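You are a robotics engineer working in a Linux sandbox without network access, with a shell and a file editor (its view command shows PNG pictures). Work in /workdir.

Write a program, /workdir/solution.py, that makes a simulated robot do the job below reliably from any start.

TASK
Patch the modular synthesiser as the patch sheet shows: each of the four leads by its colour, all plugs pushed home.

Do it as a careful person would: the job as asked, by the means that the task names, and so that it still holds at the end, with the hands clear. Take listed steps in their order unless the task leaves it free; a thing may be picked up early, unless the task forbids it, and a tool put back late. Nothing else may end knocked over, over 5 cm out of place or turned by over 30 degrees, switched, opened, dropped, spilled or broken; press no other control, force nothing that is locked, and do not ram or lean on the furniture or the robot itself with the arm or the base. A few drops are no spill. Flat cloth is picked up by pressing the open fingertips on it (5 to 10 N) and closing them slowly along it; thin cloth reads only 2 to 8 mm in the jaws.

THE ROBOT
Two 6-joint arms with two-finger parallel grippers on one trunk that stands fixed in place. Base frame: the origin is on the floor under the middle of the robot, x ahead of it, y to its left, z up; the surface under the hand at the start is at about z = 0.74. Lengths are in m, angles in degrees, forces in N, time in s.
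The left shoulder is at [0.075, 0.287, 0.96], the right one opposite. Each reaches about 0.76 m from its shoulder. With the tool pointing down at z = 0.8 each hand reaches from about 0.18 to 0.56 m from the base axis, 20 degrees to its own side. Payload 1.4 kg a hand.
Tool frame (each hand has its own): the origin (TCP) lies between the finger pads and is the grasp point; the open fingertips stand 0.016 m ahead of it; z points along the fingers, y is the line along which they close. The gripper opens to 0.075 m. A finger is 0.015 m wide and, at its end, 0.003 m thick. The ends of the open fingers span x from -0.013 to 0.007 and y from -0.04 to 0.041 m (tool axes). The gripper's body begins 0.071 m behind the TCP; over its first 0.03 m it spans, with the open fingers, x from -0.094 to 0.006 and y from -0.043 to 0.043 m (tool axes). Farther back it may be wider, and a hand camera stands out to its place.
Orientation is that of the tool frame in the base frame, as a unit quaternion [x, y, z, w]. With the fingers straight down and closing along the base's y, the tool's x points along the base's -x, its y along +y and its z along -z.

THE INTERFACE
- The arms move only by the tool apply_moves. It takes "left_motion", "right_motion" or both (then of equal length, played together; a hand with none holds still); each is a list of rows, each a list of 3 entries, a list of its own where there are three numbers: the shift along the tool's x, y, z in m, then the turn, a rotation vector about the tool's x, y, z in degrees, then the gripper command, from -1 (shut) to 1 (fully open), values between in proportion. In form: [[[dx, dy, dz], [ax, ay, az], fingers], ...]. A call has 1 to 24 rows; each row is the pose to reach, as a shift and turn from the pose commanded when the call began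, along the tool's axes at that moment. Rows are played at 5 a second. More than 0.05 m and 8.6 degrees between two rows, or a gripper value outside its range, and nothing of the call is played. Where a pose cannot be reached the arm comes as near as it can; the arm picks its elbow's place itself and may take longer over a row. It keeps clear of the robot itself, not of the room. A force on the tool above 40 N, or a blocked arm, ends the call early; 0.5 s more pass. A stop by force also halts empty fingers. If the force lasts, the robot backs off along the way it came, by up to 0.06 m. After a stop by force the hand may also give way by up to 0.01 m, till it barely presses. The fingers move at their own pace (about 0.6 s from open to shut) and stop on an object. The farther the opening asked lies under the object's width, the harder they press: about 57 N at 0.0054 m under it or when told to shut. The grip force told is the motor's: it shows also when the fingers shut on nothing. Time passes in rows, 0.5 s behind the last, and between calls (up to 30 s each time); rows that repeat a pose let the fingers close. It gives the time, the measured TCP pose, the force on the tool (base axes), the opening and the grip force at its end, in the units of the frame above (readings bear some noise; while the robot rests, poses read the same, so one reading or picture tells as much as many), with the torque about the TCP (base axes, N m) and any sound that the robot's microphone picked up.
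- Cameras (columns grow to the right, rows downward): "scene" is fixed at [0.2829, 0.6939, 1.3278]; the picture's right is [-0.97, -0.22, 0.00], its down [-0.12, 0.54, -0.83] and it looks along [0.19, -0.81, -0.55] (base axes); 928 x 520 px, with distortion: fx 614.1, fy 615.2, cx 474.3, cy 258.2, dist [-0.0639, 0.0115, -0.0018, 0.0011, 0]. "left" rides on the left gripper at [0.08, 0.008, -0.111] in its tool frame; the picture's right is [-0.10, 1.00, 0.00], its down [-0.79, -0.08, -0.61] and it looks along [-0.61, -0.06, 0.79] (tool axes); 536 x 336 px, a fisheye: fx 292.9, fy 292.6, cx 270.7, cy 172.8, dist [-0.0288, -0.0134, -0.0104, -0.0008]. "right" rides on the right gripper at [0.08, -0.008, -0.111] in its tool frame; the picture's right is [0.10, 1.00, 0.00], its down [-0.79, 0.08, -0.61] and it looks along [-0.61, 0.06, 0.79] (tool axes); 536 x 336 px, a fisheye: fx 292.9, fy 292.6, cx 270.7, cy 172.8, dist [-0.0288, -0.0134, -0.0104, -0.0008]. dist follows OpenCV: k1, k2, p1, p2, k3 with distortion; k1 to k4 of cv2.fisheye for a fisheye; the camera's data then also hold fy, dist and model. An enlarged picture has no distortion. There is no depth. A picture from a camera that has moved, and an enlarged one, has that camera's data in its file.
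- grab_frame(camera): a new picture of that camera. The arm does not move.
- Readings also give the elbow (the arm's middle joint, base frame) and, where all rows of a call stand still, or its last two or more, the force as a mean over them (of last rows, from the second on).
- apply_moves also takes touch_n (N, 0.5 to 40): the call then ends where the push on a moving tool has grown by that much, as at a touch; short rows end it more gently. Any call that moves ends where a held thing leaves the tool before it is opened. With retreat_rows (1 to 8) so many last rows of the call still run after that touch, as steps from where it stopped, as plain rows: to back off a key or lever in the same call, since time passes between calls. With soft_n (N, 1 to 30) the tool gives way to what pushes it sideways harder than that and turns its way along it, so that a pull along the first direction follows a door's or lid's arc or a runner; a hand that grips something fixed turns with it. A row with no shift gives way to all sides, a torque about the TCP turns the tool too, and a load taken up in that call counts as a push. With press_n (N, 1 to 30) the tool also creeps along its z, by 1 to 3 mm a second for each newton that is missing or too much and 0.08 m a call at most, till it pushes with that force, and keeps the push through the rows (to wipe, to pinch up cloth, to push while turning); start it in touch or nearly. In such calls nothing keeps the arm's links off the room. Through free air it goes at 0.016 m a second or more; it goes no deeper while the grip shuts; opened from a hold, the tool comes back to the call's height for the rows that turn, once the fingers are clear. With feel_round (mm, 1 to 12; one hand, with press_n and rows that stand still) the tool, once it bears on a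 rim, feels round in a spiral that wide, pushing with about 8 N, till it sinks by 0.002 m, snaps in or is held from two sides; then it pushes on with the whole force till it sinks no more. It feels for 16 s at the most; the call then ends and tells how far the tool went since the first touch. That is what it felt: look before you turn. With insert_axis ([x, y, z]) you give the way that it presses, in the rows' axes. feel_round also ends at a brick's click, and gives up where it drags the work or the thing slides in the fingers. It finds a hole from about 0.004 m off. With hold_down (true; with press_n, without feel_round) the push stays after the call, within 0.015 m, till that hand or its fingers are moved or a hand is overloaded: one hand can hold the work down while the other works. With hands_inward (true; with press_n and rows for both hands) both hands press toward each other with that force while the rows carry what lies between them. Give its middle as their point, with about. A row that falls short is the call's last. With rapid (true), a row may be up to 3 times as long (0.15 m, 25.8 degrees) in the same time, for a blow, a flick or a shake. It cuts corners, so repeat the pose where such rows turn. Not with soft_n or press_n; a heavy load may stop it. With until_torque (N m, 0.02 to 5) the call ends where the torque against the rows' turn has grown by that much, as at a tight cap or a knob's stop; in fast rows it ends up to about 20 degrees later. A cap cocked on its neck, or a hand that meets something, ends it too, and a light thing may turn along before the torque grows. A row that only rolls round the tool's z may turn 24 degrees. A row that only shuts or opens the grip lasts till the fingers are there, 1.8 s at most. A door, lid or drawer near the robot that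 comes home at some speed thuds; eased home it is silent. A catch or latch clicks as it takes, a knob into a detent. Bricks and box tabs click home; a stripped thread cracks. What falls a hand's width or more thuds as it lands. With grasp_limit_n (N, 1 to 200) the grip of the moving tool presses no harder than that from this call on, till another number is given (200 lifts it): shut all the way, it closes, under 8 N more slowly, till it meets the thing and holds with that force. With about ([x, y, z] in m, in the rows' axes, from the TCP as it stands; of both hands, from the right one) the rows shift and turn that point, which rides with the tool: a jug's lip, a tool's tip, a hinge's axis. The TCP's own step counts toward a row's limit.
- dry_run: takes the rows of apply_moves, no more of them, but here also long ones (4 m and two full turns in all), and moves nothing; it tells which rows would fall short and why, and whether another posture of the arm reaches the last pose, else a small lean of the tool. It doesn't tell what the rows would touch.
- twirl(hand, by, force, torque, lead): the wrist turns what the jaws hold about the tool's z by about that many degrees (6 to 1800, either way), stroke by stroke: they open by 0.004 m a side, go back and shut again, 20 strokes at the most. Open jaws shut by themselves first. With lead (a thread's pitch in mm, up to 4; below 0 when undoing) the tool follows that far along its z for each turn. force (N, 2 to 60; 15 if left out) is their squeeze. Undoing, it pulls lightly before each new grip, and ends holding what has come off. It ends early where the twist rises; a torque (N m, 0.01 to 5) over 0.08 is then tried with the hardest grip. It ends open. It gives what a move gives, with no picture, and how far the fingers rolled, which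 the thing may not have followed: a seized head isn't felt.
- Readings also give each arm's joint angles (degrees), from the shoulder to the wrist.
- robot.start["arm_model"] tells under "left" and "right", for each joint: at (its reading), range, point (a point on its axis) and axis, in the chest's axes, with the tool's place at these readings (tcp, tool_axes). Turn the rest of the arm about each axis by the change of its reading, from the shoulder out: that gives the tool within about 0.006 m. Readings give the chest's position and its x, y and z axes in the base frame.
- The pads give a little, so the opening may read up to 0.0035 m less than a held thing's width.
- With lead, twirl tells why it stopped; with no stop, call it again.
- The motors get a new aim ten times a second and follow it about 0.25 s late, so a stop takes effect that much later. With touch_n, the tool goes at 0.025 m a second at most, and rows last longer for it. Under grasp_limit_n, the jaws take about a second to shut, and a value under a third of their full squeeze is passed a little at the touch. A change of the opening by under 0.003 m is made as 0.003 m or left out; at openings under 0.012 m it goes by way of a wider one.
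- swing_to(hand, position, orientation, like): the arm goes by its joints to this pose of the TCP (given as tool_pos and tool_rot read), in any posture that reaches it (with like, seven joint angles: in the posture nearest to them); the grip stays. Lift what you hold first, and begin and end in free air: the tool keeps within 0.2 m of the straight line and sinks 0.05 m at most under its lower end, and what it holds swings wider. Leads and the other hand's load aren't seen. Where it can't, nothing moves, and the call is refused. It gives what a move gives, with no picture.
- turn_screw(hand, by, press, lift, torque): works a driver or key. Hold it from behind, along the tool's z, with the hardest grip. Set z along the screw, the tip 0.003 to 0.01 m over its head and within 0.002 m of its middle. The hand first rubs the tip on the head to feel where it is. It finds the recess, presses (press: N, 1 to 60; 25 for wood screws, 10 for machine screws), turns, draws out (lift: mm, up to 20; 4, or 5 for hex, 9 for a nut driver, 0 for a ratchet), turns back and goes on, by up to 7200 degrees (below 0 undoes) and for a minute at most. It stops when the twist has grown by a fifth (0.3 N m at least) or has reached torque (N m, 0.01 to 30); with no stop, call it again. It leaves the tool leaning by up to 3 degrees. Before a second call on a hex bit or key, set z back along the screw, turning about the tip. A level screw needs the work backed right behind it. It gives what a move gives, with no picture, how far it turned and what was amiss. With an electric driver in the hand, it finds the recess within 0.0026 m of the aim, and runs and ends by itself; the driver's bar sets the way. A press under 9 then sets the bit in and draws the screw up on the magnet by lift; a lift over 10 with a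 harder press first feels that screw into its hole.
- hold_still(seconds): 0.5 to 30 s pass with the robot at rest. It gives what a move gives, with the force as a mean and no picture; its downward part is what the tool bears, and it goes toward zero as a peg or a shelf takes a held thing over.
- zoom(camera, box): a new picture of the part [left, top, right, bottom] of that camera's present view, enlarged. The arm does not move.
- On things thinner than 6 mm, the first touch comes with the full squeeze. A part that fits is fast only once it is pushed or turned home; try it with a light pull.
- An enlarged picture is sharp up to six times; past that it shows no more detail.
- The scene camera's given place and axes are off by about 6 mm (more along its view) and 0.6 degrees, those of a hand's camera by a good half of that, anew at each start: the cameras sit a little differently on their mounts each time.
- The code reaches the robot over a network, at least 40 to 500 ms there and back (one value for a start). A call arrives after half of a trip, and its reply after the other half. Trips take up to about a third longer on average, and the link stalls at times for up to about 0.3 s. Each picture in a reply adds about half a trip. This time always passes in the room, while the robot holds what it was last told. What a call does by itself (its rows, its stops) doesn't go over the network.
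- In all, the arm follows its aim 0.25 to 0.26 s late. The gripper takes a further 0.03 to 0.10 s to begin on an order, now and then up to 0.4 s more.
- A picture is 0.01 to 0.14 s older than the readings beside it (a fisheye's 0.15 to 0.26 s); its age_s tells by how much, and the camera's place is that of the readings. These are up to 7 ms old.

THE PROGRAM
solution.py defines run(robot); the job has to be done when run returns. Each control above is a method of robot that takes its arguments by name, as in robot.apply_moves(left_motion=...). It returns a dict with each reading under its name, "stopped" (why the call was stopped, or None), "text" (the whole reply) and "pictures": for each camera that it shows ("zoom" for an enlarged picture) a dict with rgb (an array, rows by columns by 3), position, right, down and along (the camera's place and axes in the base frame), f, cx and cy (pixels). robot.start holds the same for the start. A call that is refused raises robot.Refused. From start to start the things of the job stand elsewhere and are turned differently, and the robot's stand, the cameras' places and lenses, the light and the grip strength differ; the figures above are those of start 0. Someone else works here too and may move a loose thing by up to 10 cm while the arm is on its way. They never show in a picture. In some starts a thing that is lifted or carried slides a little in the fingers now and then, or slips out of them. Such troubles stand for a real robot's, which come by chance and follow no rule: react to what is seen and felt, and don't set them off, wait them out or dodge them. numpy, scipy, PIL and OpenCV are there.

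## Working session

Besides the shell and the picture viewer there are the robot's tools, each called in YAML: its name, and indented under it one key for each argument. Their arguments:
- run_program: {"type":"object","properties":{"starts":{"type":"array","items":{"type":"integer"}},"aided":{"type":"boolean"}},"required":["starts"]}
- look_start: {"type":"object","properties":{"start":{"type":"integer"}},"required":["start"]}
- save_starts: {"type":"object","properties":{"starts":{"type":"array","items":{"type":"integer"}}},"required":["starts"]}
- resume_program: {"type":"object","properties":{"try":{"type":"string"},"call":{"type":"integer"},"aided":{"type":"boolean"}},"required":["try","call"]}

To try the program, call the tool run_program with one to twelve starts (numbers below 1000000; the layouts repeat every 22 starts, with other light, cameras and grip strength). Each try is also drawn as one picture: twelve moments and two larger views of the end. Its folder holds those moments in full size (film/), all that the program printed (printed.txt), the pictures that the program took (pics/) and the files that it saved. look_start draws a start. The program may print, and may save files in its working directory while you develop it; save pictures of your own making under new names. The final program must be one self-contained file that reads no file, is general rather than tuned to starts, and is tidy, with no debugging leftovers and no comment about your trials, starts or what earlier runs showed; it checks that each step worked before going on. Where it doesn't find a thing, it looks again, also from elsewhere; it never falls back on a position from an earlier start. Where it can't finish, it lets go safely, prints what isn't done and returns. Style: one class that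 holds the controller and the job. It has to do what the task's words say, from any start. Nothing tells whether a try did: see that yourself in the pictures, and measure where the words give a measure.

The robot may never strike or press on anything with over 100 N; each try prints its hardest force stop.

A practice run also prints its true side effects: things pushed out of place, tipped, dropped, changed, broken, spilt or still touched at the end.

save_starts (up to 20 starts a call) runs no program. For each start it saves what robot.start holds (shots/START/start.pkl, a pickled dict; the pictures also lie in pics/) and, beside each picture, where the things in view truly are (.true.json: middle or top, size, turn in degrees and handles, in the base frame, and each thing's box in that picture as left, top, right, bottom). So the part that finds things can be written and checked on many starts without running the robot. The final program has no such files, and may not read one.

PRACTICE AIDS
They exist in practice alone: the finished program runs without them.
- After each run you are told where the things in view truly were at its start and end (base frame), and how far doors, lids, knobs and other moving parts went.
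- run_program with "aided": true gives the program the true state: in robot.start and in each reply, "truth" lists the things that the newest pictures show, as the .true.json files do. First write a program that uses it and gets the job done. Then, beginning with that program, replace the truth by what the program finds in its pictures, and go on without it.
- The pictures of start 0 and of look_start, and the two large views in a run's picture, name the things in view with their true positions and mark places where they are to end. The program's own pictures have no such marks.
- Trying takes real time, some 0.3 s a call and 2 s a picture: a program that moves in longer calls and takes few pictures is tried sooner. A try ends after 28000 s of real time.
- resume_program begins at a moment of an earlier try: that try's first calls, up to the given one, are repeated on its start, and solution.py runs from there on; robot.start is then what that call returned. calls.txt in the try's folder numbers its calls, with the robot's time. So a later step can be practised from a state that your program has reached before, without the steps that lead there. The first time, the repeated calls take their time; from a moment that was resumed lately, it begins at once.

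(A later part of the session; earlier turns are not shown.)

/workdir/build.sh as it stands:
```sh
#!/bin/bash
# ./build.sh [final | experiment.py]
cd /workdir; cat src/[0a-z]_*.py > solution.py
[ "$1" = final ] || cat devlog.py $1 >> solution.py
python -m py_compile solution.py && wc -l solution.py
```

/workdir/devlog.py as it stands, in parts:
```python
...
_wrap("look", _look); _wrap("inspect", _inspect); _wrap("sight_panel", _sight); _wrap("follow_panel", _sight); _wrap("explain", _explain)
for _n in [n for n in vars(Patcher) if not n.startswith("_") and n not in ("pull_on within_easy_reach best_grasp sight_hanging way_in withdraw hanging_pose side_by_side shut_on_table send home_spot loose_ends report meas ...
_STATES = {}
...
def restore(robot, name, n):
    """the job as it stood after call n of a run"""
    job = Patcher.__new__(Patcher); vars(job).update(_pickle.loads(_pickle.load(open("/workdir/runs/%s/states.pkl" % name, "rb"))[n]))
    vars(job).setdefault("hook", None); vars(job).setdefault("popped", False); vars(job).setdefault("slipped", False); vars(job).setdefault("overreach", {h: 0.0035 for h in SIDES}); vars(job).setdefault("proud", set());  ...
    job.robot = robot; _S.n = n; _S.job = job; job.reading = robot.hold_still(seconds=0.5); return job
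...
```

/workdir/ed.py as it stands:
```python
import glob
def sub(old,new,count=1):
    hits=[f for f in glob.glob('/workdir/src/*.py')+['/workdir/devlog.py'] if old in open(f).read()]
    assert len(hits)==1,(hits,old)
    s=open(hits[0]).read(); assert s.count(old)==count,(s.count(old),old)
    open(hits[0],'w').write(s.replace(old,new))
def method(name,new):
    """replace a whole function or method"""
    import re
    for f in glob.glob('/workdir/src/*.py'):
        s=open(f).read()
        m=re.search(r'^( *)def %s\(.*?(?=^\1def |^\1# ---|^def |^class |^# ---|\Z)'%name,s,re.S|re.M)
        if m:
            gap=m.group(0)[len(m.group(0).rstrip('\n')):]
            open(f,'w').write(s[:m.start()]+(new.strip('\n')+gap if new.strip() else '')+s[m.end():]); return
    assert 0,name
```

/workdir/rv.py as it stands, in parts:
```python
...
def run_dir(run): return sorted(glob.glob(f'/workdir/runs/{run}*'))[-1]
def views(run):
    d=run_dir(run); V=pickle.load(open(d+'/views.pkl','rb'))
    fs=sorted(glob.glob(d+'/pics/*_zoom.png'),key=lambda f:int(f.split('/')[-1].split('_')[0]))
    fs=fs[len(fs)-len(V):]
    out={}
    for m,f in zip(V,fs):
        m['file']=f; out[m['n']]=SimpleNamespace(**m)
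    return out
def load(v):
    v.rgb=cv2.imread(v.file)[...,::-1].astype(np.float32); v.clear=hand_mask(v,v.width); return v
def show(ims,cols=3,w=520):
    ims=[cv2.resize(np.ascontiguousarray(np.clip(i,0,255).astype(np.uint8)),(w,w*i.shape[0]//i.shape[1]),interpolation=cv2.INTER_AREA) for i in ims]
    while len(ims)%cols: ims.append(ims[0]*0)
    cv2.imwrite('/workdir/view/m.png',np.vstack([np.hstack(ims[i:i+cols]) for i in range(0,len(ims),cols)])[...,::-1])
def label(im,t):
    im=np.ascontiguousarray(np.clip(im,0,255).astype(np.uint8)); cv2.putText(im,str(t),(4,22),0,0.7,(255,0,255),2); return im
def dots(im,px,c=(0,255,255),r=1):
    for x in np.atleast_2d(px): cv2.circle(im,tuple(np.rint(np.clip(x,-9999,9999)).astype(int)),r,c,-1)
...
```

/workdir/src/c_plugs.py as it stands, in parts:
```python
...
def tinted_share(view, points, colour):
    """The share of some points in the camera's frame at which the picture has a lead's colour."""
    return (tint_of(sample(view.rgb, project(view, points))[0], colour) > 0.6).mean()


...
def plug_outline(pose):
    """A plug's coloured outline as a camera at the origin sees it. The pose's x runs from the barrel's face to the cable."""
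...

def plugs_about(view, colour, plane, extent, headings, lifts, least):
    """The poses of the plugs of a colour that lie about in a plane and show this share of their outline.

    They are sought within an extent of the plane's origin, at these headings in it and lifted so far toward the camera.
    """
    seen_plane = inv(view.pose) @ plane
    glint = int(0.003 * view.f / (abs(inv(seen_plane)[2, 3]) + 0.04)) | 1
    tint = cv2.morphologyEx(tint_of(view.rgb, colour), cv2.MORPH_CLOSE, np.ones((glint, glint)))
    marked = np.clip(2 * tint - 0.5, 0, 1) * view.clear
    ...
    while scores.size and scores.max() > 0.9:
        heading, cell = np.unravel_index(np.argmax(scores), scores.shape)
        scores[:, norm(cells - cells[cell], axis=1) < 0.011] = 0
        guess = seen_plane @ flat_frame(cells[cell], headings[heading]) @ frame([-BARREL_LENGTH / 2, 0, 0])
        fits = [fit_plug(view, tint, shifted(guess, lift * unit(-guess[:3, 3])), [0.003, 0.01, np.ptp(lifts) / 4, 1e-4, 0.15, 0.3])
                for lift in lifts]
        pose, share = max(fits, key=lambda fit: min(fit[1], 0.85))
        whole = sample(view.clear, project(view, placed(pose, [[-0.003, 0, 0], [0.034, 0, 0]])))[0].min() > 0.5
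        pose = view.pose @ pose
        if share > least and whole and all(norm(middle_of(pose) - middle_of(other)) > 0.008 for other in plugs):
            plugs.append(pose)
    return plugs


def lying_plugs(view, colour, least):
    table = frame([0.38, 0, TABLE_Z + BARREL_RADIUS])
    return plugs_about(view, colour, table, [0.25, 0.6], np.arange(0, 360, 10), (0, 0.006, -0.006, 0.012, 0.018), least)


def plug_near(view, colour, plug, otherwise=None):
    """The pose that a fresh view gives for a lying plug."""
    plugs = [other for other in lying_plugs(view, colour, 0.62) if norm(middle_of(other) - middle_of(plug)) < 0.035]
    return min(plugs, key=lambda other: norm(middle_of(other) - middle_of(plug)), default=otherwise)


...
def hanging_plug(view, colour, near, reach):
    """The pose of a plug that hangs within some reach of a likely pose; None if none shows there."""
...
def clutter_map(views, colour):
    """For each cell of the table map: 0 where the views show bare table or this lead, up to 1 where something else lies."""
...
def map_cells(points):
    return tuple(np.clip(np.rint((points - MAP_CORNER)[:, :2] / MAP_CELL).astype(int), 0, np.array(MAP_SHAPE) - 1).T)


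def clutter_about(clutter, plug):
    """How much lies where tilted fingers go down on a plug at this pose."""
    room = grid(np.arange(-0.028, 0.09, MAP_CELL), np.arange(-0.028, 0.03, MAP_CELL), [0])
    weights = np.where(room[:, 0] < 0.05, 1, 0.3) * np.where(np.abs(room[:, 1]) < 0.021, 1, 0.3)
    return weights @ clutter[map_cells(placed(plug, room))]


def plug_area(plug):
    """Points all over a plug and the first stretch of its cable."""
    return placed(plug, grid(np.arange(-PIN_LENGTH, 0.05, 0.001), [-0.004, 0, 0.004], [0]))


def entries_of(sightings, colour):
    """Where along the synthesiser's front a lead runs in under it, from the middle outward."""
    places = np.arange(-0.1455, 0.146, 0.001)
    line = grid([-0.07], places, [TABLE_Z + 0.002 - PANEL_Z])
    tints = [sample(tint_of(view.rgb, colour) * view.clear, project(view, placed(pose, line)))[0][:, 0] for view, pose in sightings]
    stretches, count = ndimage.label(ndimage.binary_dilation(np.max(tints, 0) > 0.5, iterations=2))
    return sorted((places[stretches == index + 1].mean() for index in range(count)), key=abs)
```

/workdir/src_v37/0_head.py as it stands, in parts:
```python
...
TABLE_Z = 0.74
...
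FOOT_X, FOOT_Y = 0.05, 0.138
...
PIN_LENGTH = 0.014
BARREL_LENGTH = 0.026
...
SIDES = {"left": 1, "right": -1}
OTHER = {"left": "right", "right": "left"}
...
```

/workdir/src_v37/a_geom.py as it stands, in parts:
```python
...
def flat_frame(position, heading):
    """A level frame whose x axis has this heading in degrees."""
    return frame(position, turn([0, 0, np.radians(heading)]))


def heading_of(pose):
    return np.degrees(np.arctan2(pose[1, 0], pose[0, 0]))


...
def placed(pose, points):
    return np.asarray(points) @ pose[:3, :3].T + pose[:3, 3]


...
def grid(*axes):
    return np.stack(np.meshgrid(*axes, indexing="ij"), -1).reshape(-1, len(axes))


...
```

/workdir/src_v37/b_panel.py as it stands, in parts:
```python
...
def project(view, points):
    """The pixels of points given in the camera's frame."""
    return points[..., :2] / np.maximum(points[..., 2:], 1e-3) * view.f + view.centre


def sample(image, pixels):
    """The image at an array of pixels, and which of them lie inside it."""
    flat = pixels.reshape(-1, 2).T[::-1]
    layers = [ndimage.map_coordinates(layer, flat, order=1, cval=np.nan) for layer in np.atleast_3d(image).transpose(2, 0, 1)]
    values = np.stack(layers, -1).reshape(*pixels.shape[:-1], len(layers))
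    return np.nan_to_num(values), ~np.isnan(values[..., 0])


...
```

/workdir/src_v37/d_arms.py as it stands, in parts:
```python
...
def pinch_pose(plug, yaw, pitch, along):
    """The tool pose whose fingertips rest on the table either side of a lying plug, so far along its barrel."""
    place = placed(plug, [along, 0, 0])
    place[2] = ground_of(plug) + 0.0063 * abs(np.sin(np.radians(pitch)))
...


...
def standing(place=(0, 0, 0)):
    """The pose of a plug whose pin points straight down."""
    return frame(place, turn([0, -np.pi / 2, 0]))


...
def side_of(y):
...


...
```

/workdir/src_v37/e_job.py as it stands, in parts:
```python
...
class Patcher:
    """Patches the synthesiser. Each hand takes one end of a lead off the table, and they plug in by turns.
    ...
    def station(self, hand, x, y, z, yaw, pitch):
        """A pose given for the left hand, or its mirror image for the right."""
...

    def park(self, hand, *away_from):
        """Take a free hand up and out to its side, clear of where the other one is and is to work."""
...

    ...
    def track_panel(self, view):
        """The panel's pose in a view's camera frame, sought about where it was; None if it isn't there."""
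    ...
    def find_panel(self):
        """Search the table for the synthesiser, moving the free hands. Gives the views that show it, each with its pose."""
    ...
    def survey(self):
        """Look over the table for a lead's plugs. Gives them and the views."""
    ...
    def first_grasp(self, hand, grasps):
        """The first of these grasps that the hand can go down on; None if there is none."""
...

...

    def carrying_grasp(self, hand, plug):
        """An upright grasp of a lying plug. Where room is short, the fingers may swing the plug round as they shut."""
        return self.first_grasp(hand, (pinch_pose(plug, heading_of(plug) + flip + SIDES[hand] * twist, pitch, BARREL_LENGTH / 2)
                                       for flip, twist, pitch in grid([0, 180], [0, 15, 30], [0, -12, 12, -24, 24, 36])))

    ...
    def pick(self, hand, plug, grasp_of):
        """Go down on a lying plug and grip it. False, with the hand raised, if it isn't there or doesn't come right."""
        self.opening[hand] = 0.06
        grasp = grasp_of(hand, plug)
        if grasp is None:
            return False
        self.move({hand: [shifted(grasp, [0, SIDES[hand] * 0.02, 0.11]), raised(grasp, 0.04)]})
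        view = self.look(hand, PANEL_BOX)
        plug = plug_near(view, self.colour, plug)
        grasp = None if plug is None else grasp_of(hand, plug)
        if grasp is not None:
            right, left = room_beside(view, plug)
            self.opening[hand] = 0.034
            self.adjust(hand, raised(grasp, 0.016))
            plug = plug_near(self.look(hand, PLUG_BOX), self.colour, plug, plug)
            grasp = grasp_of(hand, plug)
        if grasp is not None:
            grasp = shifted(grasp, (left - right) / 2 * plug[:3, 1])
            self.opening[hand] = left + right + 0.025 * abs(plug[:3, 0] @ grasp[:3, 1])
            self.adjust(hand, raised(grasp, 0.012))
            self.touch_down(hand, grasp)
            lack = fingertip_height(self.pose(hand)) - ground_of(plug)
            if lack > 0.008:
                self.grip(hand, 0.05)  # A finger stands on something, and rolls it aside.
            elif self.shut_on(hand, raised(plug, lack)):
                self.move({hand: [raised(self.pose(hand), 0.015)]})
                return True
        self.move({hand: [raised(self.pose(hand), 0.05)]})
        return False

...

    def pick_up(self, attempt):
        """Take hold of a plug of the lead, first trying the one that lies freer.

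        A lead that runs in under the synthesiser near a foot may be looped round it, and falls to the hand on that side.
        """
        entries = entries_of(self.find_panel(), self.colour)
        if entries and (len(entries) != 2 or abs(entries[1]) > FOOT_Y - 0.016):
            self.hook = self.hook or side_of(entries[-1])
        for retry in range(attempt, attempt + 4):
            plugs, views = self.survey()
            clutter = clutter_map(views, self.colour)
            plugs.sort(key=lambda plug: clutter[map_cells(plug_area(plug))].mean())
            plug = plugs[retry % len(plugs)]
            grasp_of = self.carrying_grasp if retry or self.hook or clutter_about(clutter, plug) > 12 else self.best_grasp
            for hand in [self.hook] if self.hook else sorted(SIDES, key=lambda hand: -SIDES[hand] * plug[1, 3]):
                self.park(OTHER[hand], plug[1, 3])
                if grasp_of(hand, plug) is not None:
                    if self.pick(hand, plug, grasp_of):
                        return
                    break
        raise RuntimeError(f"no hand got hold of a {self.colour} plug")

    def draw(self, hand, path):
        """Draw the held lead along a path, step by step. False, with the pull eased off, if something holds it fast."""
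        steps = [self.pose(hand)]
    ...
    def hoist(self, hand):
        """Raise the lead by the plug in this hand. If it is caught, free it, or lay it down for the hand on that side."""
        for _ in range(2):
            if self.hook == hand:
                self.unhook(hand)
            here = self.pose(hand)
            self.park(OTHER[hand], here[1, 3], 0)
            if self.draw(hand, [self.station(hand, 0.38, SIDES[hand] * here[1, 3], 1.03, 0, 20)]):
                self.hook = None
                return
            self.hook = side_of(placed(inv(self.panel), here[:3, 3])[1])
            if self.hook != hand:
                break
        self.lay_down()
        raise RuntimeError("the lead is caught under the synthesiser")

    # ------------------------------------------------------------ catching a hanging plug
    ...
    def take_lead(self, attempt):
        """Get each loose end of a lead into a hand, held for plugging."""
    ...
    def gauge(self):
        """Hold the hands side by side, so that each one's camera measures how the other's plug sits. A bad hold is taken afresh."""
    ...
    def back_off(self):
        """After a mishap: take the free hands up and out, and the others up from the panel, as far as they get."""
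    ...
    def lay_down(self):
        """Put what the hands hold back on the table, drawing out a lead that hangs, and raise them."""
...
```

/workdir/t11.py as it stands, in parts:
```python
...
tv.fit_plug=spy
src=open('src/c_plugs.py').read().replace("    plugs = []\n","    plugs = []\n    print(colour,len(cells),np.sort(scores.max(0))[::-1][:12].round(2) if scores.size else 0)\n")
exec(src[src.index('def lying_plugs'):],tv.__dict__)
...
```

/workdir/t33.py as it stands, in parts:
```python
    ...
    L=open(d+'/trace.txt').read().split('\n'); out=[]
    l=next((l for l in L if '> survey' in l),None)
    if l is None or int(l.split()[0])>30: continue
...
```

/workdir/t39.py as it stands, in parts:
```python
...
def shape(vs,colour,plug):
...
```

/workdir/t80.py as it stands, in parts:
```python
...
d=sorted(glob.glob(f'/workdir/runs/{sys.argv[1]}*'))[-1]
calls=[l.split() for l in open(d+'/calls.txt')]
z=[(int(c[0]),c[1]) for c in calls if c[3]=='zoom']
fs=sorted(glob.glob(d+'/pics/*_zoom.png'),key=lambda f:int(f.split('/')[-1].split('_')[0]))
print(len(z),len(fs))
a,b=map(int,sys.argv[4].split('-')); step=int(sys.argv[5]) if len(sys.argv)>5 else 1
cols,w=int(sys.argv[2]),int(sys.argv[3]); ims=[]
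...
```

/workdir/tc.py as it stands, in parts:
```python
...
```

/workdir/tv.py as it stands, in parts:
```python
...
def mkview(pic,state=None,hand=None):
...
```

```bash
cd /workdir && cat > t82.py <<'EOF'
exec(open('rv.py').read().split("if __name__")[0])
import re
from multiprocessing import Pool
def one(d):
    name=d.split('/')[-1]; out=[]
    try: V=views(name); S=pickle.load(open(d+'/states.pkl','rb'))
    except Exception as e: return out
    L=open(d+'/trace.txt').read().split('\n')
    for i,l in enumerate(L):
        if '> pick_up 0' in l:
            n=int(l.split()[0]); vs=[load(V[k]) for k in (n+2,n+3) if k in V]
            j=Patcher.__new__(Patcher); vars(j).update(pickle.loads(S[n+3]))
            sight=[(v,p) for v in vs for p in [j.track_panel(v)] if p is not None]
            if not sight: continue
            e=entries_of(sight,vs[0].colour)
            pk=next(k for k in L[i:] if '> pick ' in k).split()
            end=next(k for k in range(i,len(L)) if '> plug_in' in L[k] or k==len(L)-1)
            snag=any('< draw False' in k for k in L[i:end])
            hook=bool(e and (len(e)!=2 or abs(e[1])>FOOT_Y-0.016))
            if e and side_of(e[-1])!=pk[3] or snag and not hook:
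                out.append(f"{name} L{int(name.split('start')[1])%22} {vs[0].colour} e={np.rint(np.array(e)*1e3)} py={j.panel[1,3]*1e3:.0f} {' '.join(pk[3:8])} hook={hook} snag={snag}")
    return out
ds=[d for r in ('035','037','041') for d in sorted(glob.glob(f'runs/{r}_*'))]
print(sorted({int(d.split('start')[1])%22 for d in ds}))
with Pool(4) as p:
    for o in p.map(one,ds):
        for l in o: print(l)
EOF
nproc; time python t82.py
```

```text
2
[0, 1, 2, 3, 4, 5, 6, 7, 8, 9, 10, 12, 13, 14, 17, 18, 19, 20, 21]
035_start220 L0 red e=[ 52. 113.] py=-10 right <[371.2 -9.3 745.1] h33> hook=False snag=False
035_start226 L6 blue e=[ -56. -113.] py=38 right <[364.7 -0. 745.1] h-14> hook=False snag=True
035_start229 L9 red e=[44. 92.] py=-87 right <[328.5 -50.2 745.5] h25> hook=False snag=False
037_start224 L4 red e=[27. 74.] py=48 left <[407. 112.3 745.5] h8> hook=False snag=True
037_start239 L19 red e=[36. 96.] py=-112 right <[327.6 -68.2 745.4] h22> hook=False snag=False
037_start241 L21 green e=[] py=0 left <[323.8 160.9 745.1] h-9> hook=False snag=True
041_start247 L5 blue e=[-49. -75.] py=130 left <[335.6 32.9 745.1] h7> hook=False snag=False
041_start249 L7 blue e=[ -46. -105.] py=75 left <[374.2 56.5 745.3] h-32> hook=False snag=True
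041_start259 L17 blue e=[ -77. -119.] py=-72 right <[ 371.8 -118. 745.3] hook=False snag=True
real	0m16.281s
user	0m21.956s
sys	0m1.654s
```

```bash
cd /workdir && cat > t83.py <<'EOF'
exec(open('rv.py').read().split("if __name__")[0])
V=views('047'); L=open(run_dir('047')+'/trace.txt').read().split('\n')
ns=[int(l.split()[0]) for l in L if 'plug_near None' in l]
print(len(ns),ns[:30])
_fp=fit_plug; log=[]
def fit_plug(*a,**k):
    r=_fp(*a,**k); log.append(round(r[1],2)); return r
ims=[]
for n in ns[:3]+ns[10:28:6]:
    v=load(V[n]); log.clear()
    ps=lying_plugs(v,'blue',0.3)
    print(n,log,[(np.rint(placed(p,[0.01,0,0])*1e3),round(heading_of(p))) for p in ps])
    im=label(v.rgb,n)
    for p in ps: dots(im,project(v,plug_outline(inv(v.pose)@p)[0]))
    ims.append(im)
show(ims,3,460)
EOF
python t83.py
```

```text
24 [214, 239, 264, 288, 317, 343, 367, 391, 421, 447, 471, 497, 527, 552, 612, 637, 686, 716, 741, 766, 791, 822, 870, 893]
214 [] []
239 [] []
264 [] []
471 [np.float64(0.31), np.float64(0.26), np.float64(0.24), np.float64(0.29), np.float64(0.28)] [(array([443.,  91., 747.]), 165)]
686 [] []
870 [] []
```

View /workdir/view/m.png

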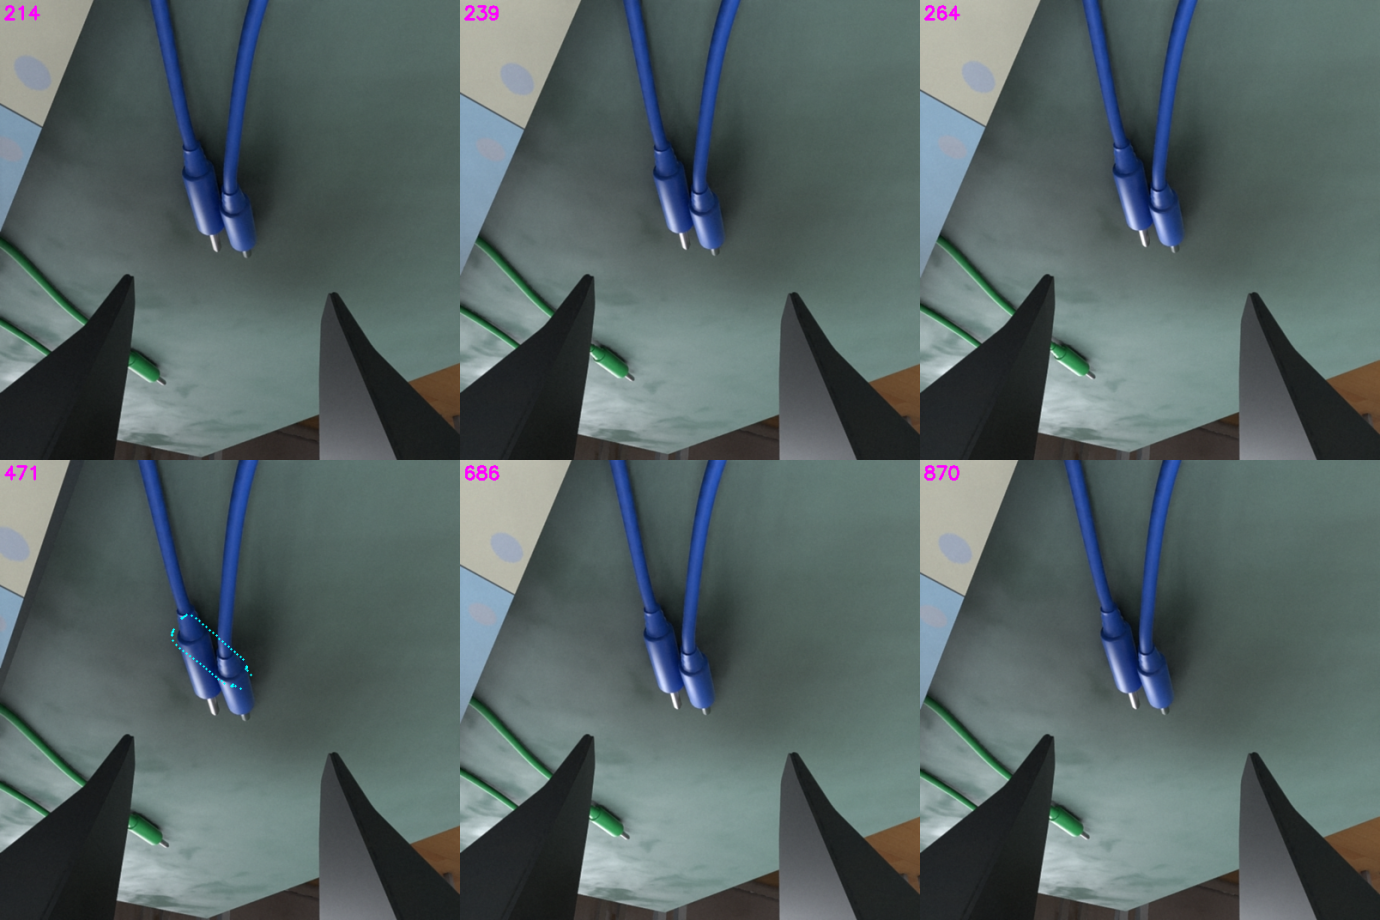

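```bash
cd /workdir && cat > /tmp/p.py <<'EOF'
from ed import *
method("carrying_grasp", '''
    def carrying_grasp(self, hand, plug, flip=0):
        """An upright grasp of a lying plug. Where room is short, the fingers may swing the plug round as they shut."""
        return self.first_grasp(hand, (pinch_pose(plug, heading_of(plug) + flip + SIDES[hand] * twist, pitch, BARREL_LENGTH / 2)
                                       for twist, pitch in grid([0, 15, 30], [0, -12, 12, -24, 24, 36])))

    def reversed_grasp(self, hand, plug):
        """The last resort, since a pull kinks a cable that leaves the hand backward."""
        return self.carrying_grasp(hand, plug, 180)
''')
sub('''        plug = plug_near(view, self.colour, plug)
        grasp = None if''', '''        in_place = tinted_share(view, placed(inv(view.pose) @ plug, plug_area()), self.colour) > 0.15
        plug = plug_near(view, self.colour, plug, plug if in_place else None)
        grasp = None if''')
sub("def plug_near(view, colour, plug, otherwise=None):", "def plug_near(view, colour, plug, otherwise):")
method("plug_area", '''
def plug_area():
    """Points all over a plug and the first stretch of its cable."""
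    return grid(np.arange(-PIN_LENGTH, 0.05, 0.001), [-0.004, 0, 0.004], [0])
''')
method("pick_up", '''
    def pick_up(self, attempt):
        """Take hold of a plug of the lead, first trying the one that lies freer.

        A lead that runs in under the synthesiser may be looped round a foot, and falls to the hand on that side.
        """
        entries = entries_of(self.find_panel(), self.colour)
        if entries and (len(entries) != 2 or abs(entries[1]) > FOOT_Y - 0.016):
            self.hook = self.hook or side_of(entries[-1])
        for retry in range(attempt, attempt + 4):
            plugs, views = self.survey()
            clutter = clutter_map(views, self.colour)
            plugs.sort(key=lambda plug: clutter[map_cells(placed(plug, plug_area()))].mean())
            plug = plugs[retry % len(plugs)]
            usual = self.carrying_grasp if retry % 3 or self.hook or clutter_about(clutter, plug) > 12 else self.best_grasp
            first = self.hook or side_of(entries[-1] if entries else plug[1, 3])
            for grasp_of, hand in product((usual, self.reversed_grasp), (first, OTHER[first])):
                self.park(OTHER[hand], plug[1, 3])
                if grasp_of(hand, plug) is not None:
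                    if self.pick(hand, plug, grasp_of):
                        return
                    break
        raise RuntimeError(f"no hand got hold of a {self.colour} plug")
''')
sub('''            if self.hook != hand:
                break
        self.lay_down()''', '''            if self.hook != hand:
                x, y, _ = placed(self.panel, [-FOOT_X - 0.14, SIDES[self.hook] * FOOT_Y, 0])
                self.draw(hand, [self.station(hand, x, max(SIDES[hand] * y, -0.05), TABLE_Z + 0.036, -10, 0)])
                break
        self.lay_down()''')
sub('''        pose = view.pose @ pose
        if share > least and whole and all(''', '''        cabled = np.mean(sample(tint, project(view, placed(pose, grid(np.linspace(0.03, 0.037, 8), [0], [0]))))[0] > 0.4) > 0.3
        pose = view.pose @ pose
        if share > least and whole and cabled and all(''')
sub('carrying_grasp upright','carrying_grasp reversed_grasp upright')
EOF
PYTHONPATH=. python /tmp/p.py; awk 'length>132{print FILENAME": "FNR}' src/*.py; sed -i 's/if retry % 3 or/if retry % 3 or/' src/e_job.py
cat > t84.py <<'EOF'
# how often would the cable test reject a fit that is right? and the in_place share
exec(open('rv.py').read().split("if __name__")[0])
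from multiprocessing import Pool
src=open('src/c_plugs.py').read()
i=src.index('def plugs_about'); k=src.index('def lying_plugs')
exec(src[i:k].replace('and cabled and','and').replace('plugs.append(pose)','plugs.append(pose); LOG.append((pose,cabled))'))
LOG=[]
def one(name):
    V=views(name); L=open(run_dir(name)+'/trace.txt').read().split('\n'); out=[]; stage=None; kinds={}
    for l in L:
        w=l.split()
        if len(w)>1 and w[1]=='hanging' and w[2]!='None': kinds[int(w[0])]='hang'
        if len(w)>1 and w[1]=='plug_near' and w[2]!='None': kinds[int(w[0])]='near'
        if '> survey' in l: kinds[int(w[0])+2]='survey'; kinds[int(w[0])+3]='survey'
    for n,kind in kinds.items():
        if n not in V: continue
        v=load(V[n]); LOG.clear()
        if kind=='hang':
            l=next(l for l in L if l.split()[:2]==[str(n),'hanging']); p=np.array(l.split('<[')[1].split(']')[0].split(),float)/1e3
            hanging_plug(v,v.colour,standing(p),0.04)
        else: lying_plugs(v,v.colour,0.74 if kind=='survey' else 0.62)
        out+=[(name,n,kind,bool(c)) for p,c in LOG]
    return out
names=[d.split('/')[-1] for d in sorted(glob.glob('runs/041_*'))]
with Pool(2) as p: R=sum(p.map(one,names),[])
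for kind in ('hang','near','survey'): print(kind,sum(r[2]==kind for r in R),[r[:2] for r in R if r[2]==kind and not r[3]])
EOF
time timeout 550 python t84.py
```

```text
hang 396 []
near 98 []
survey 128 [('041_start252', 26)]
real	1m10.830s
user	1m47.462s
sys	0m3.091s
```

```bash
cd /workdir && cat > t85.py <<'EOF'
exec(open('rv.py').read().split("if __name__")[0])
V=views('047'); L=open(run_dir('047')+'/trace.txt').read().split('\n'); out=[]
for l in L:
    if '> pick ' in l: p=np.array(l.split('<[')[1].split(']')[0].split(),float)/1e3; h=float(l.split('] h')[1].split('>')[0]); fresh=True
    if 'plug_near' in l and fresh:
        fresh=False; v=load(V[int(l.split()[0])])
        out.append(('N' if 'None' in l else 'y')+'%.2f'%tinted_share(v,placed(inv(v.pose)@flat_frame(p,h),plug_area()),v.colour))
print(*out)
src=open('src/c_plugs.py').read()
i=src.index('def plugs_about'); k=src.index('def lying_plugs')
exec(src[i:k].replace('and cabled and','and').replace('plugs.append(pose)','plugs.append(pose); LOG.append((pose,cabled))'))
LOG=[]; d='runs/046_start447'
z=[int(c.split()[0]) for c in open(d+'/calls.txt') if 'zoom' in c]; ims=[]
for n in [n for n in z if 352<=n<=632]:
    j=json.load(open(f'{d}/pics/{n:03d}_zoom.json')); j['rgb']=cv2.imread(f'{d}/pics/{n:03d}_zoom.png')[...,::-1]
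    v=mkview(j); LOG.clear()
    if v.f>400: continue
    p=hanging_plug(v,'blue',standing([0.39,0,0.85]),0.12)
    if p is not None:
        im=np.ascontiguousarray(v.rgb.astype(np.uint8)); px=project(v,plug_outline(inv(v.pose)@p)[0]); dots(im,px,r=0)
        c=np.clip(px.mean(0).astype(int),60,np.array(im.shape[1::-1])-60)
        ims.append(label(cv2.resize(im[c[1]-60:c[1]+60,c[0]-60:c[0]+60],(240,240)),f'{n} {[bool(c) for q,c in LOG if q is p]}'))
show(ims[:30],6,230); print(len(ims))
EOF
time python t85.py
```

```text
y0.44 y0.43 N0.40 N0.38 N0.42 N0.38 N0.59 N0.38 N0.38 N0.37 N0.38 N0.38 N0.42 N0.38 N0.51 N0.43 y0.38 N0.55 N0.48 y0.41 N0.37 N0.51 N0.47 N0.38 N0.42 N0.51 y0.38 N0.37 N0.42 y0.47 y0.57 y0.60Traceback (most recent call last):
  File "/workdir/t85.py", line 15, in <module>
    j=json.load(open(f'{d}/pics/{n:03d}_zoom.json')); j['rgb']=cv2.imread(f'{d}/pics/{n:03d}_zoom.png')[...,::-1]
                ~~~~^^^^^^^^^^^^^^^^^^^^^^^^^^^^^^^
FileNotFoundError: [Errno 2] No such file or directory: 'runs/046_start447/pics/355_zoom.json'

real	0m1.534s
user	0m1.335s
sys	0m0.169s
```

View /workdir/view/m.png

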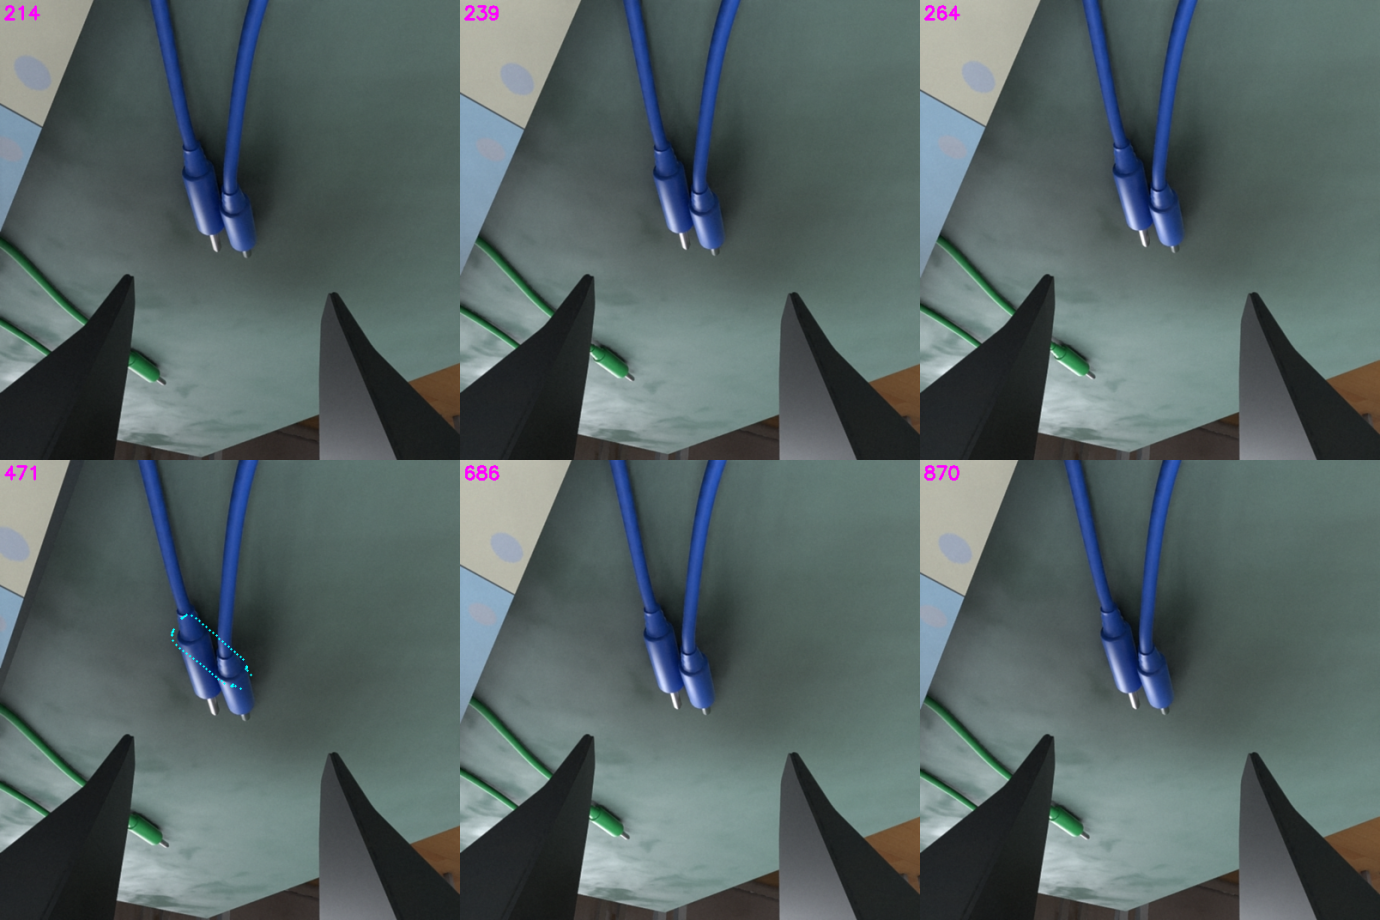

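```bash
cd /workdir && python - <<'EOF'
s=open('t85.py').read()
s=s.replace("""for n in [n for n in z if 352<=n<=632]:
    j=json.load(open(f'{d}/pics/{n:03d}_zoom.json')); j['rgb']=cv2.imread(f'{d}/pics/{n:03d}_zoom.png')[...,::-1]""","""fs=sorted(glob.glob(d+'/pics/*_zoom.png'),key=lambda f:int(f.split('/')[-1].split('_')[0]))
for n,f in [p for p in zip(z,fs) if 352<=p[0]<=632]:
    j=json.load(open(f[:-4]+'.json')); j['rgb']=cv2.imread(f)[...,::-1]""")
open('t85.py','w').write(s)
EOF
time python t85.py | tail -1
```

```text
55
real	0m33.888s
user	0m32.863s
sys	0m0.530s
```

View /workdir/view/m.png

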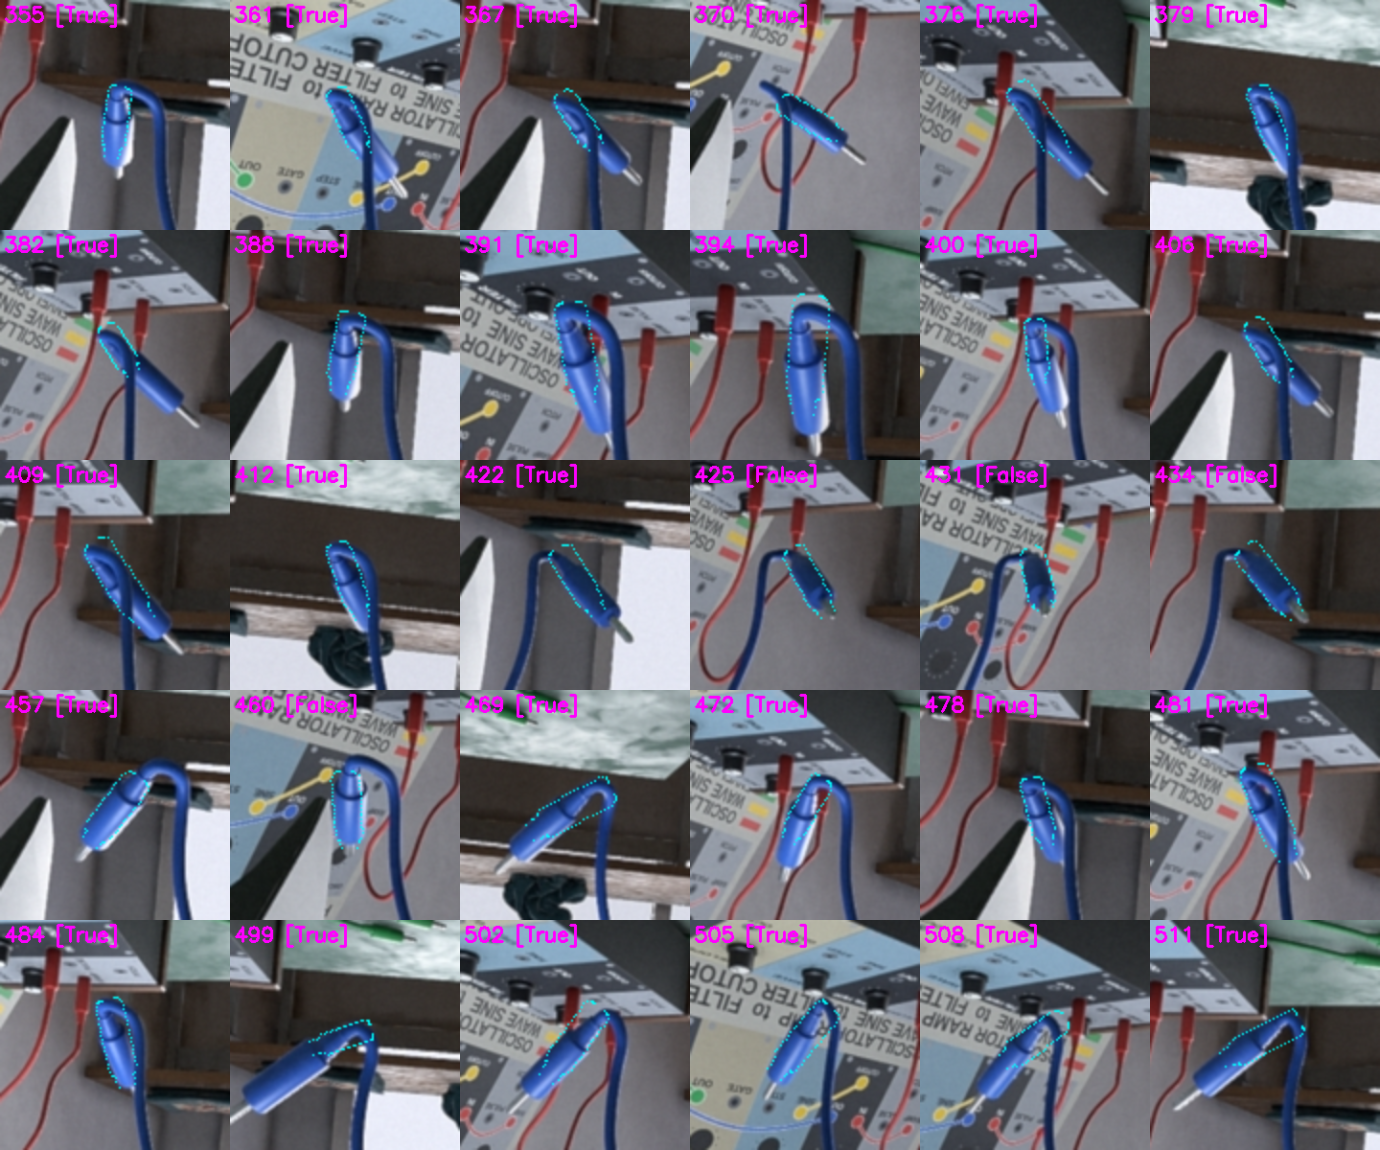

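```bash
cd /workdir && cat > /tmp/p.py <<'EOF'
from ed import *
sub('''        cabled = np.mean(sample(tint, project(view, placed(pose, grid(np.linspace(0.03, 0.037, 8), [0], [0]))))[0] > 0.4) > 0.3
''','')
sub("whole and cabled and all(","whole and all(")
EOF
PYTHONPATH=. python /tmp/p.py
cat > x11.py <<'EOF'

def experiment(robot):
    j = restore(robot, "047_start447", 157)
    j.colour, j.hook = "blue", None
    for attempt in range(2):
        try:
            j.take_lead(attempt); j.gauge(); break
        except RuntimeError as e:
            print(e); j.back_off()
EOF
./build.sh x11.py
```

```text
1889 solution.py
```

resume_program:
  try: "047_start447"
  call: 157
  aided: true

```text
start 447: the program ran to its end; ended at 273 s after 93 calls; force stops 0; side effects: ms blue lead a is still touched; ms blue lead b is still touched; picture: runs/048_start447/film.png
truly, at the start (base frame, m): red synthesiser lead middle [0.381, 0.129, 0.743]; red patch plug middle [0.32, 0.199, 0.745], turned -126.0 degrees; red patch plug middle [0.293, 0.165, 0.745], turned -126.0 degrees; yellow synthesiser lead middle [0.453, -0.031, 0.743]; yellow patch plug middle [0.357, -0.047, 0.745], turned -61.0 degrees; yellow patch plug middle [0.402, -0.121, 0.745], turned -47.0 degrees; green synthesiser lead middle [0.485, 0.202, 0.743]; green patch plug middle [0.419, 0.27, 0.745], turned -122.0 degrees; green patch plug middle [0.396, 0.233, 0.745], turned -122.0 degrees; blue synthesiser lead middle [0.468, 0.006, 0.744]; blue patch plug middle [0.412, 0.076, 0.745], turned -126.0 degrees; blue patch plug middle [0.376, 0.043, 0.746], turned -120.0 degrees; oscillator knob middle [0.583, 0.189, 0.805], turned to 0.0 degrees (shut -135.0, open 135.0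); filter knob middle [0.582, 0.129, 0.805], turned to 0.0 degrees (shut -135.0, open 135.0); wave knob middle [0.582, 0.069, 0.805], turned to 0.0 degrees (shut -135.0, open 135.0); modular synthesiser middle [0.559, 0.07, 0.771], turned -91.0 degrees
truly, at the end (base frame, m): red synthesiser lead middle [0.567, 0.169, 0.89]; red patch plug middle [0.548, 0.145, 0.808], turned -172.0 degrees; red patch plug middle [0.549, 0.205, 0.808], turned -101.0 degrees; yellow synthesiser lead middle [0.46, -0.07, 0.743]; yellow patch plug middle [0.406, -0.162, 0.745], turned -17.0 degrees; yellow patch plug middle [0.515, -0.156, 0.745], turned 14.0 degrees; green synthesiser lead middle [0.485, 0.202, 0.743]; green patch plug middle [0.419, 0.27, 0.745], turned -122.0 degrees; green patch plug middle [0.396, 0.233, 0.745], turned -122.0 degrees; blue synthesiser lead middle [0.395, 0.044, 0.937]; blue patch plug middle [0.379, 0.113, 0.868], turned -117.0 degrees; blue patch plug middle [0.378, -0.031, 0.871], turned 20.0 degrees; modular synthesiser middle [0.559, 0.07, 0.77], turned -91.0 degrees; filter knob middle [0.582, 0.13, 0.805], turned to 0.0 degrees (shut -135.0, open 135.0); amplifier knob middle [0.579, -0.05, 0.805], turned to 0.0 degrees (shut -135.0, open 135.0); wave knob middle [0.581, 0.07, 0.805], turned to 0.0 degrees (shut -135.0, open 135.0)
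truly, parts that move: oscillator knob turns from -135 (shut) to 135 (open) degrees: 0 at the start, 0 to 0 on the way, 0 at the end; filter knob turns from -135 (shut) to 135 (open) degrees: 0 at the start, 0 to 0 on the way, 0 at the end; wave knob turns from -135 (shut) to 135 (open) degrees: 0 at the start, 0 to 0 on the way, 0 at the end; amplifier knob turns from -135 (shut) to 135 (open) degrees: 0 at the start, 0 to 0 on the way, 0 at the end; envelope knob turns from -135 (shut) to 135 (open) degrees: 0 at the start, 0 to 0 on the way, 0 at the end
calls 250 real 591
```

```bash
cd /workdir; python tc.py 048 158 75 | cut -c1-150 | grep -v "^[0-9]* [0-9]* [lr] .*w7[45]\." | head -70
```

```text
158 > take_lead 0
158 > pick_up 0
158 > find_panel
161 < find_panel [[_,<[-9.1 -97 387.6] h59>],[_,<[153.9 -74.9 415.2] h121>]]
161 > survey
164 < survey [[<[429.3 107.1 745.5] h-49>,<[373.2 53.3 745.5] h-30>],[_,_]]
167 > pick left <[429.3 107.1 745.5] h-49> best_grasp
169 13 l [436 95.2 801] [-48.3 12.8 -2.6] F[-0.4 0.9 -0.1] w59.6 g0
170 plug_near <[425.9 108.3 747.6] h-49> err [1.4 6.7 2.4] -0 tilt -1.1 true 0
171 room [11 11]
172 5 l [426.5 94.4 773] [-48.5 12.2 -2.5] F[-0.4 -0.4 0.9] w33.6 g0
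173 plug_near <[425.2 108.6 747.3] h-49> err [0.7 7 2.1] -0 tilt -1.2 true 0
175 2 l [427 96 770.4] [-48.4 12.4 -2.5] F[0.3 -0.3 0.5] w21.6 g0
176 4 l [427.6 95.2 756.4] [-48.5 12.6 -2.4] F[-0.6 -0.3 3.7] w21.6 g0
176 > shut_on left <[425.2 108.6 745.5] h-49>
177 4 l [427.6 95 756.5] [-48.1 12.2 -2.5] F[-1.4 0.7 -0.1] w9.2 g51
178 inspect True grip [14 -0.2 -5.3] axis -13.1 -0.0
178 < shut_on True
179 2 l [426 95.8 767.1] [-48 11.7 -2.8] F[0.2 0.4 -0.9] w9.2 g51
179 < pick True
179 > take_end right
179 > hoist left
180 > draw left [<[380 100.9 1030] h-180>]
181 3 l [423.6 94.2 790.1] [-43.3 12.7 -2.8] F[0.6 -0.6 -2] w9.2 g51
182 3 l [418.6 93 817.7] [-38.4 13.3 -2.8] F[4.6 -3.4 -2.1] w9.2 g51
183 3 l [415.2 89.1 840.2] [-33.9 14.8 -3.1] F[0.7 -1.2 -2.4] w9.2 g51
184 3 l [409.4 81.6 862.5] [-29.2 15.8 -4.1] F[2.7 -3.9 -4] w9.2 g51
185 3 l [398 95.2 896.3] [-24.1 14.4 -2.1] F[0.1 -0.2 -0.1] w9.2 g50
186 3 l [392.8 96.7 924.2] [-19.1 15 -1.7] F[-1 0.1 -1.1] w9.2 g51
187 3 l [388.2 96 947.1] [-14.2 15.3 -1.7] F[0.2 0.7 -0.2] w9.2 g50
188 3 l [384.5 95 975.1] [-9.2 16.4 -1.8] F[-1.7 0.1 -1.2] w9.2 g51
189 3 l [380.4 97.2 1001.1] [-4.3 17.2 -1.7] F[1.5 -0.1 -0.3] w9.2 g51
190 3 l [376.5 96.9 1026.7] [0.7 18.1 -1.7] F[-0.5 -0.2 -0.1] w9.2 g51
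190 < draw True
190 > catch right
191 11 l [333.2 -49.5 1139.3] [53 -9.5 -27.7] F[0 -0.1 -0.7] w9.2 g51
191 > locate_hanging right
194 hanging <[412.3 -11.8 834.8] h178> lean [-6.3 0.2] err [5.2 13.2 -3.3] true tilt 10
197 hanging <[414.9 -13.8 835.4] h172> lean [-7.6 1.1] err [7.5 11.4 -2.7] true tilt 10
200 hanging <[414.8 -20.4 837.1] h143> lean [-7.5 5.7] err [7.5 5.6 -1.1] true tilt 10
200 < locate_hanging [[_,<[412.3 -11.8 834.8] h178>],[_,<[414.9 -13.8 835.4] h172>],[_,<[414.8 -20.4 837.1] h143>]]
201 > close_in right [[_,<[412.3 -11.8 834.8] h178>],[_,<[414.9 -13.8 835.4] h172>],[_,<[414.8 -20.4 837.1] h143>]] [110000 27000]
202 15 r [422.6 -69.7 857.4] [111.4 54.4 -1.1] F[3.5 0 -1.6] w49.9 g0
203 4 r [412.7 -49.4 857.8] [112.2 54.7 -2.3] F[1.2 -0.1 -1.1] w39.8 g0
204 hanging <[408.7 -18.1 836.8] h122> lean [-5.2 8.2] err [2.8 9.3 -1.3] true tilt 10
205 3 r [409.6 -35 858.7] [111.4 54.3 -1.4] F[0.2 -0.9 -0.5] w29.9 g0
206 hanging <[409.4 -18.9 836.6] h124> lean [-5.4 8.1] err [3.5 8.5 -1.6] true tilt 10
207 2 r [409.4 -30.6 856] [112 54.3 -2.1] F[0.7 0 -0.2] w17.9 g0
207 > shut_on right <[409 -17.1 836.6] h126>
208 4 r [409 -31 855.6] [111.8 54.1 -2] F[-0.4 -0.4 1.1] w9.7 g51
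209 inspect True grip [11.7 -0 -5] axis 27.1 -0.2
209 < shut_on True
209 < close_in True
209 > take_end left
210 18 l [377.9 70.3 961.2] [-23.9 49.2 -3.1] F[-0.8 -0.4 0.8] w9.2 g52 r [377.3 -84.6 952.3] [26.5 47.5 -2.2] F[0 -0.9 -1.3] w9.7 g50
211 15 l [385.6 85 921.2] [-47.9 55.2 -4] F[0 -0.4 0.7] w9.2 g51 r [341.7 35.9 1112.1] [-21.4 -14.6 67.2] F[0.7 0.4 -0.6] w9.7 g51
212 2 l [385.8 85.5 921.5] [-48.3 55.4 -3.8] F[-0.3 0.2 0.4] w40.0 g0
213 6 l [333.2 170.8 903.4] [-58.5 51.1 -3.1] F[-2.8 -1.3 0.2] w40.0 g0
213 > catch left
214 2 r [341.6 35.9 1112] [-21.4 -14.6 67.2] F[0.8 0.7 0.4] w9.7 g51
214 > locate_hanging left
217 hanging <[412 -12.4 852] h-176> lean [-20.4 -1.6] err [29.4 7.3 6.3] true tilt 17
220 hanging <[405.7 -19.9 843] h162> lean [-10.9 3.5] err [5.8 -4.3 -2.2] true tilt 20
223 hanging <[414 -11.6 846.3] h149> lean [-20 12.2] err [6.5 4.5 0.4] true tilt 21
```

```bash
cd /workdir && cat > x11.py <<'EOF'

def experiment(robot):
    j = restore(robot, "047_start447", 157)
    j.colour, j.hook = "blue", None
    survey = j.survey
    def only():
        plugs, views = survey(); del j.survey
        return [min(plugs, key=lambda p: p[0, 3])], views
    j.survey = only
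    if WRONG:
        global entries_of
        entries_of = lambda *a: []
    for attempt in range(2):
        try:
            j.pick_up(attempt); hand, = j.held; j.hoist(hand); break
        except RuntimeError as e:
            print(e); j.back_off()
WRONG = False
EOF
./build.sh x11.py
```

```text
1898 solution.py
```

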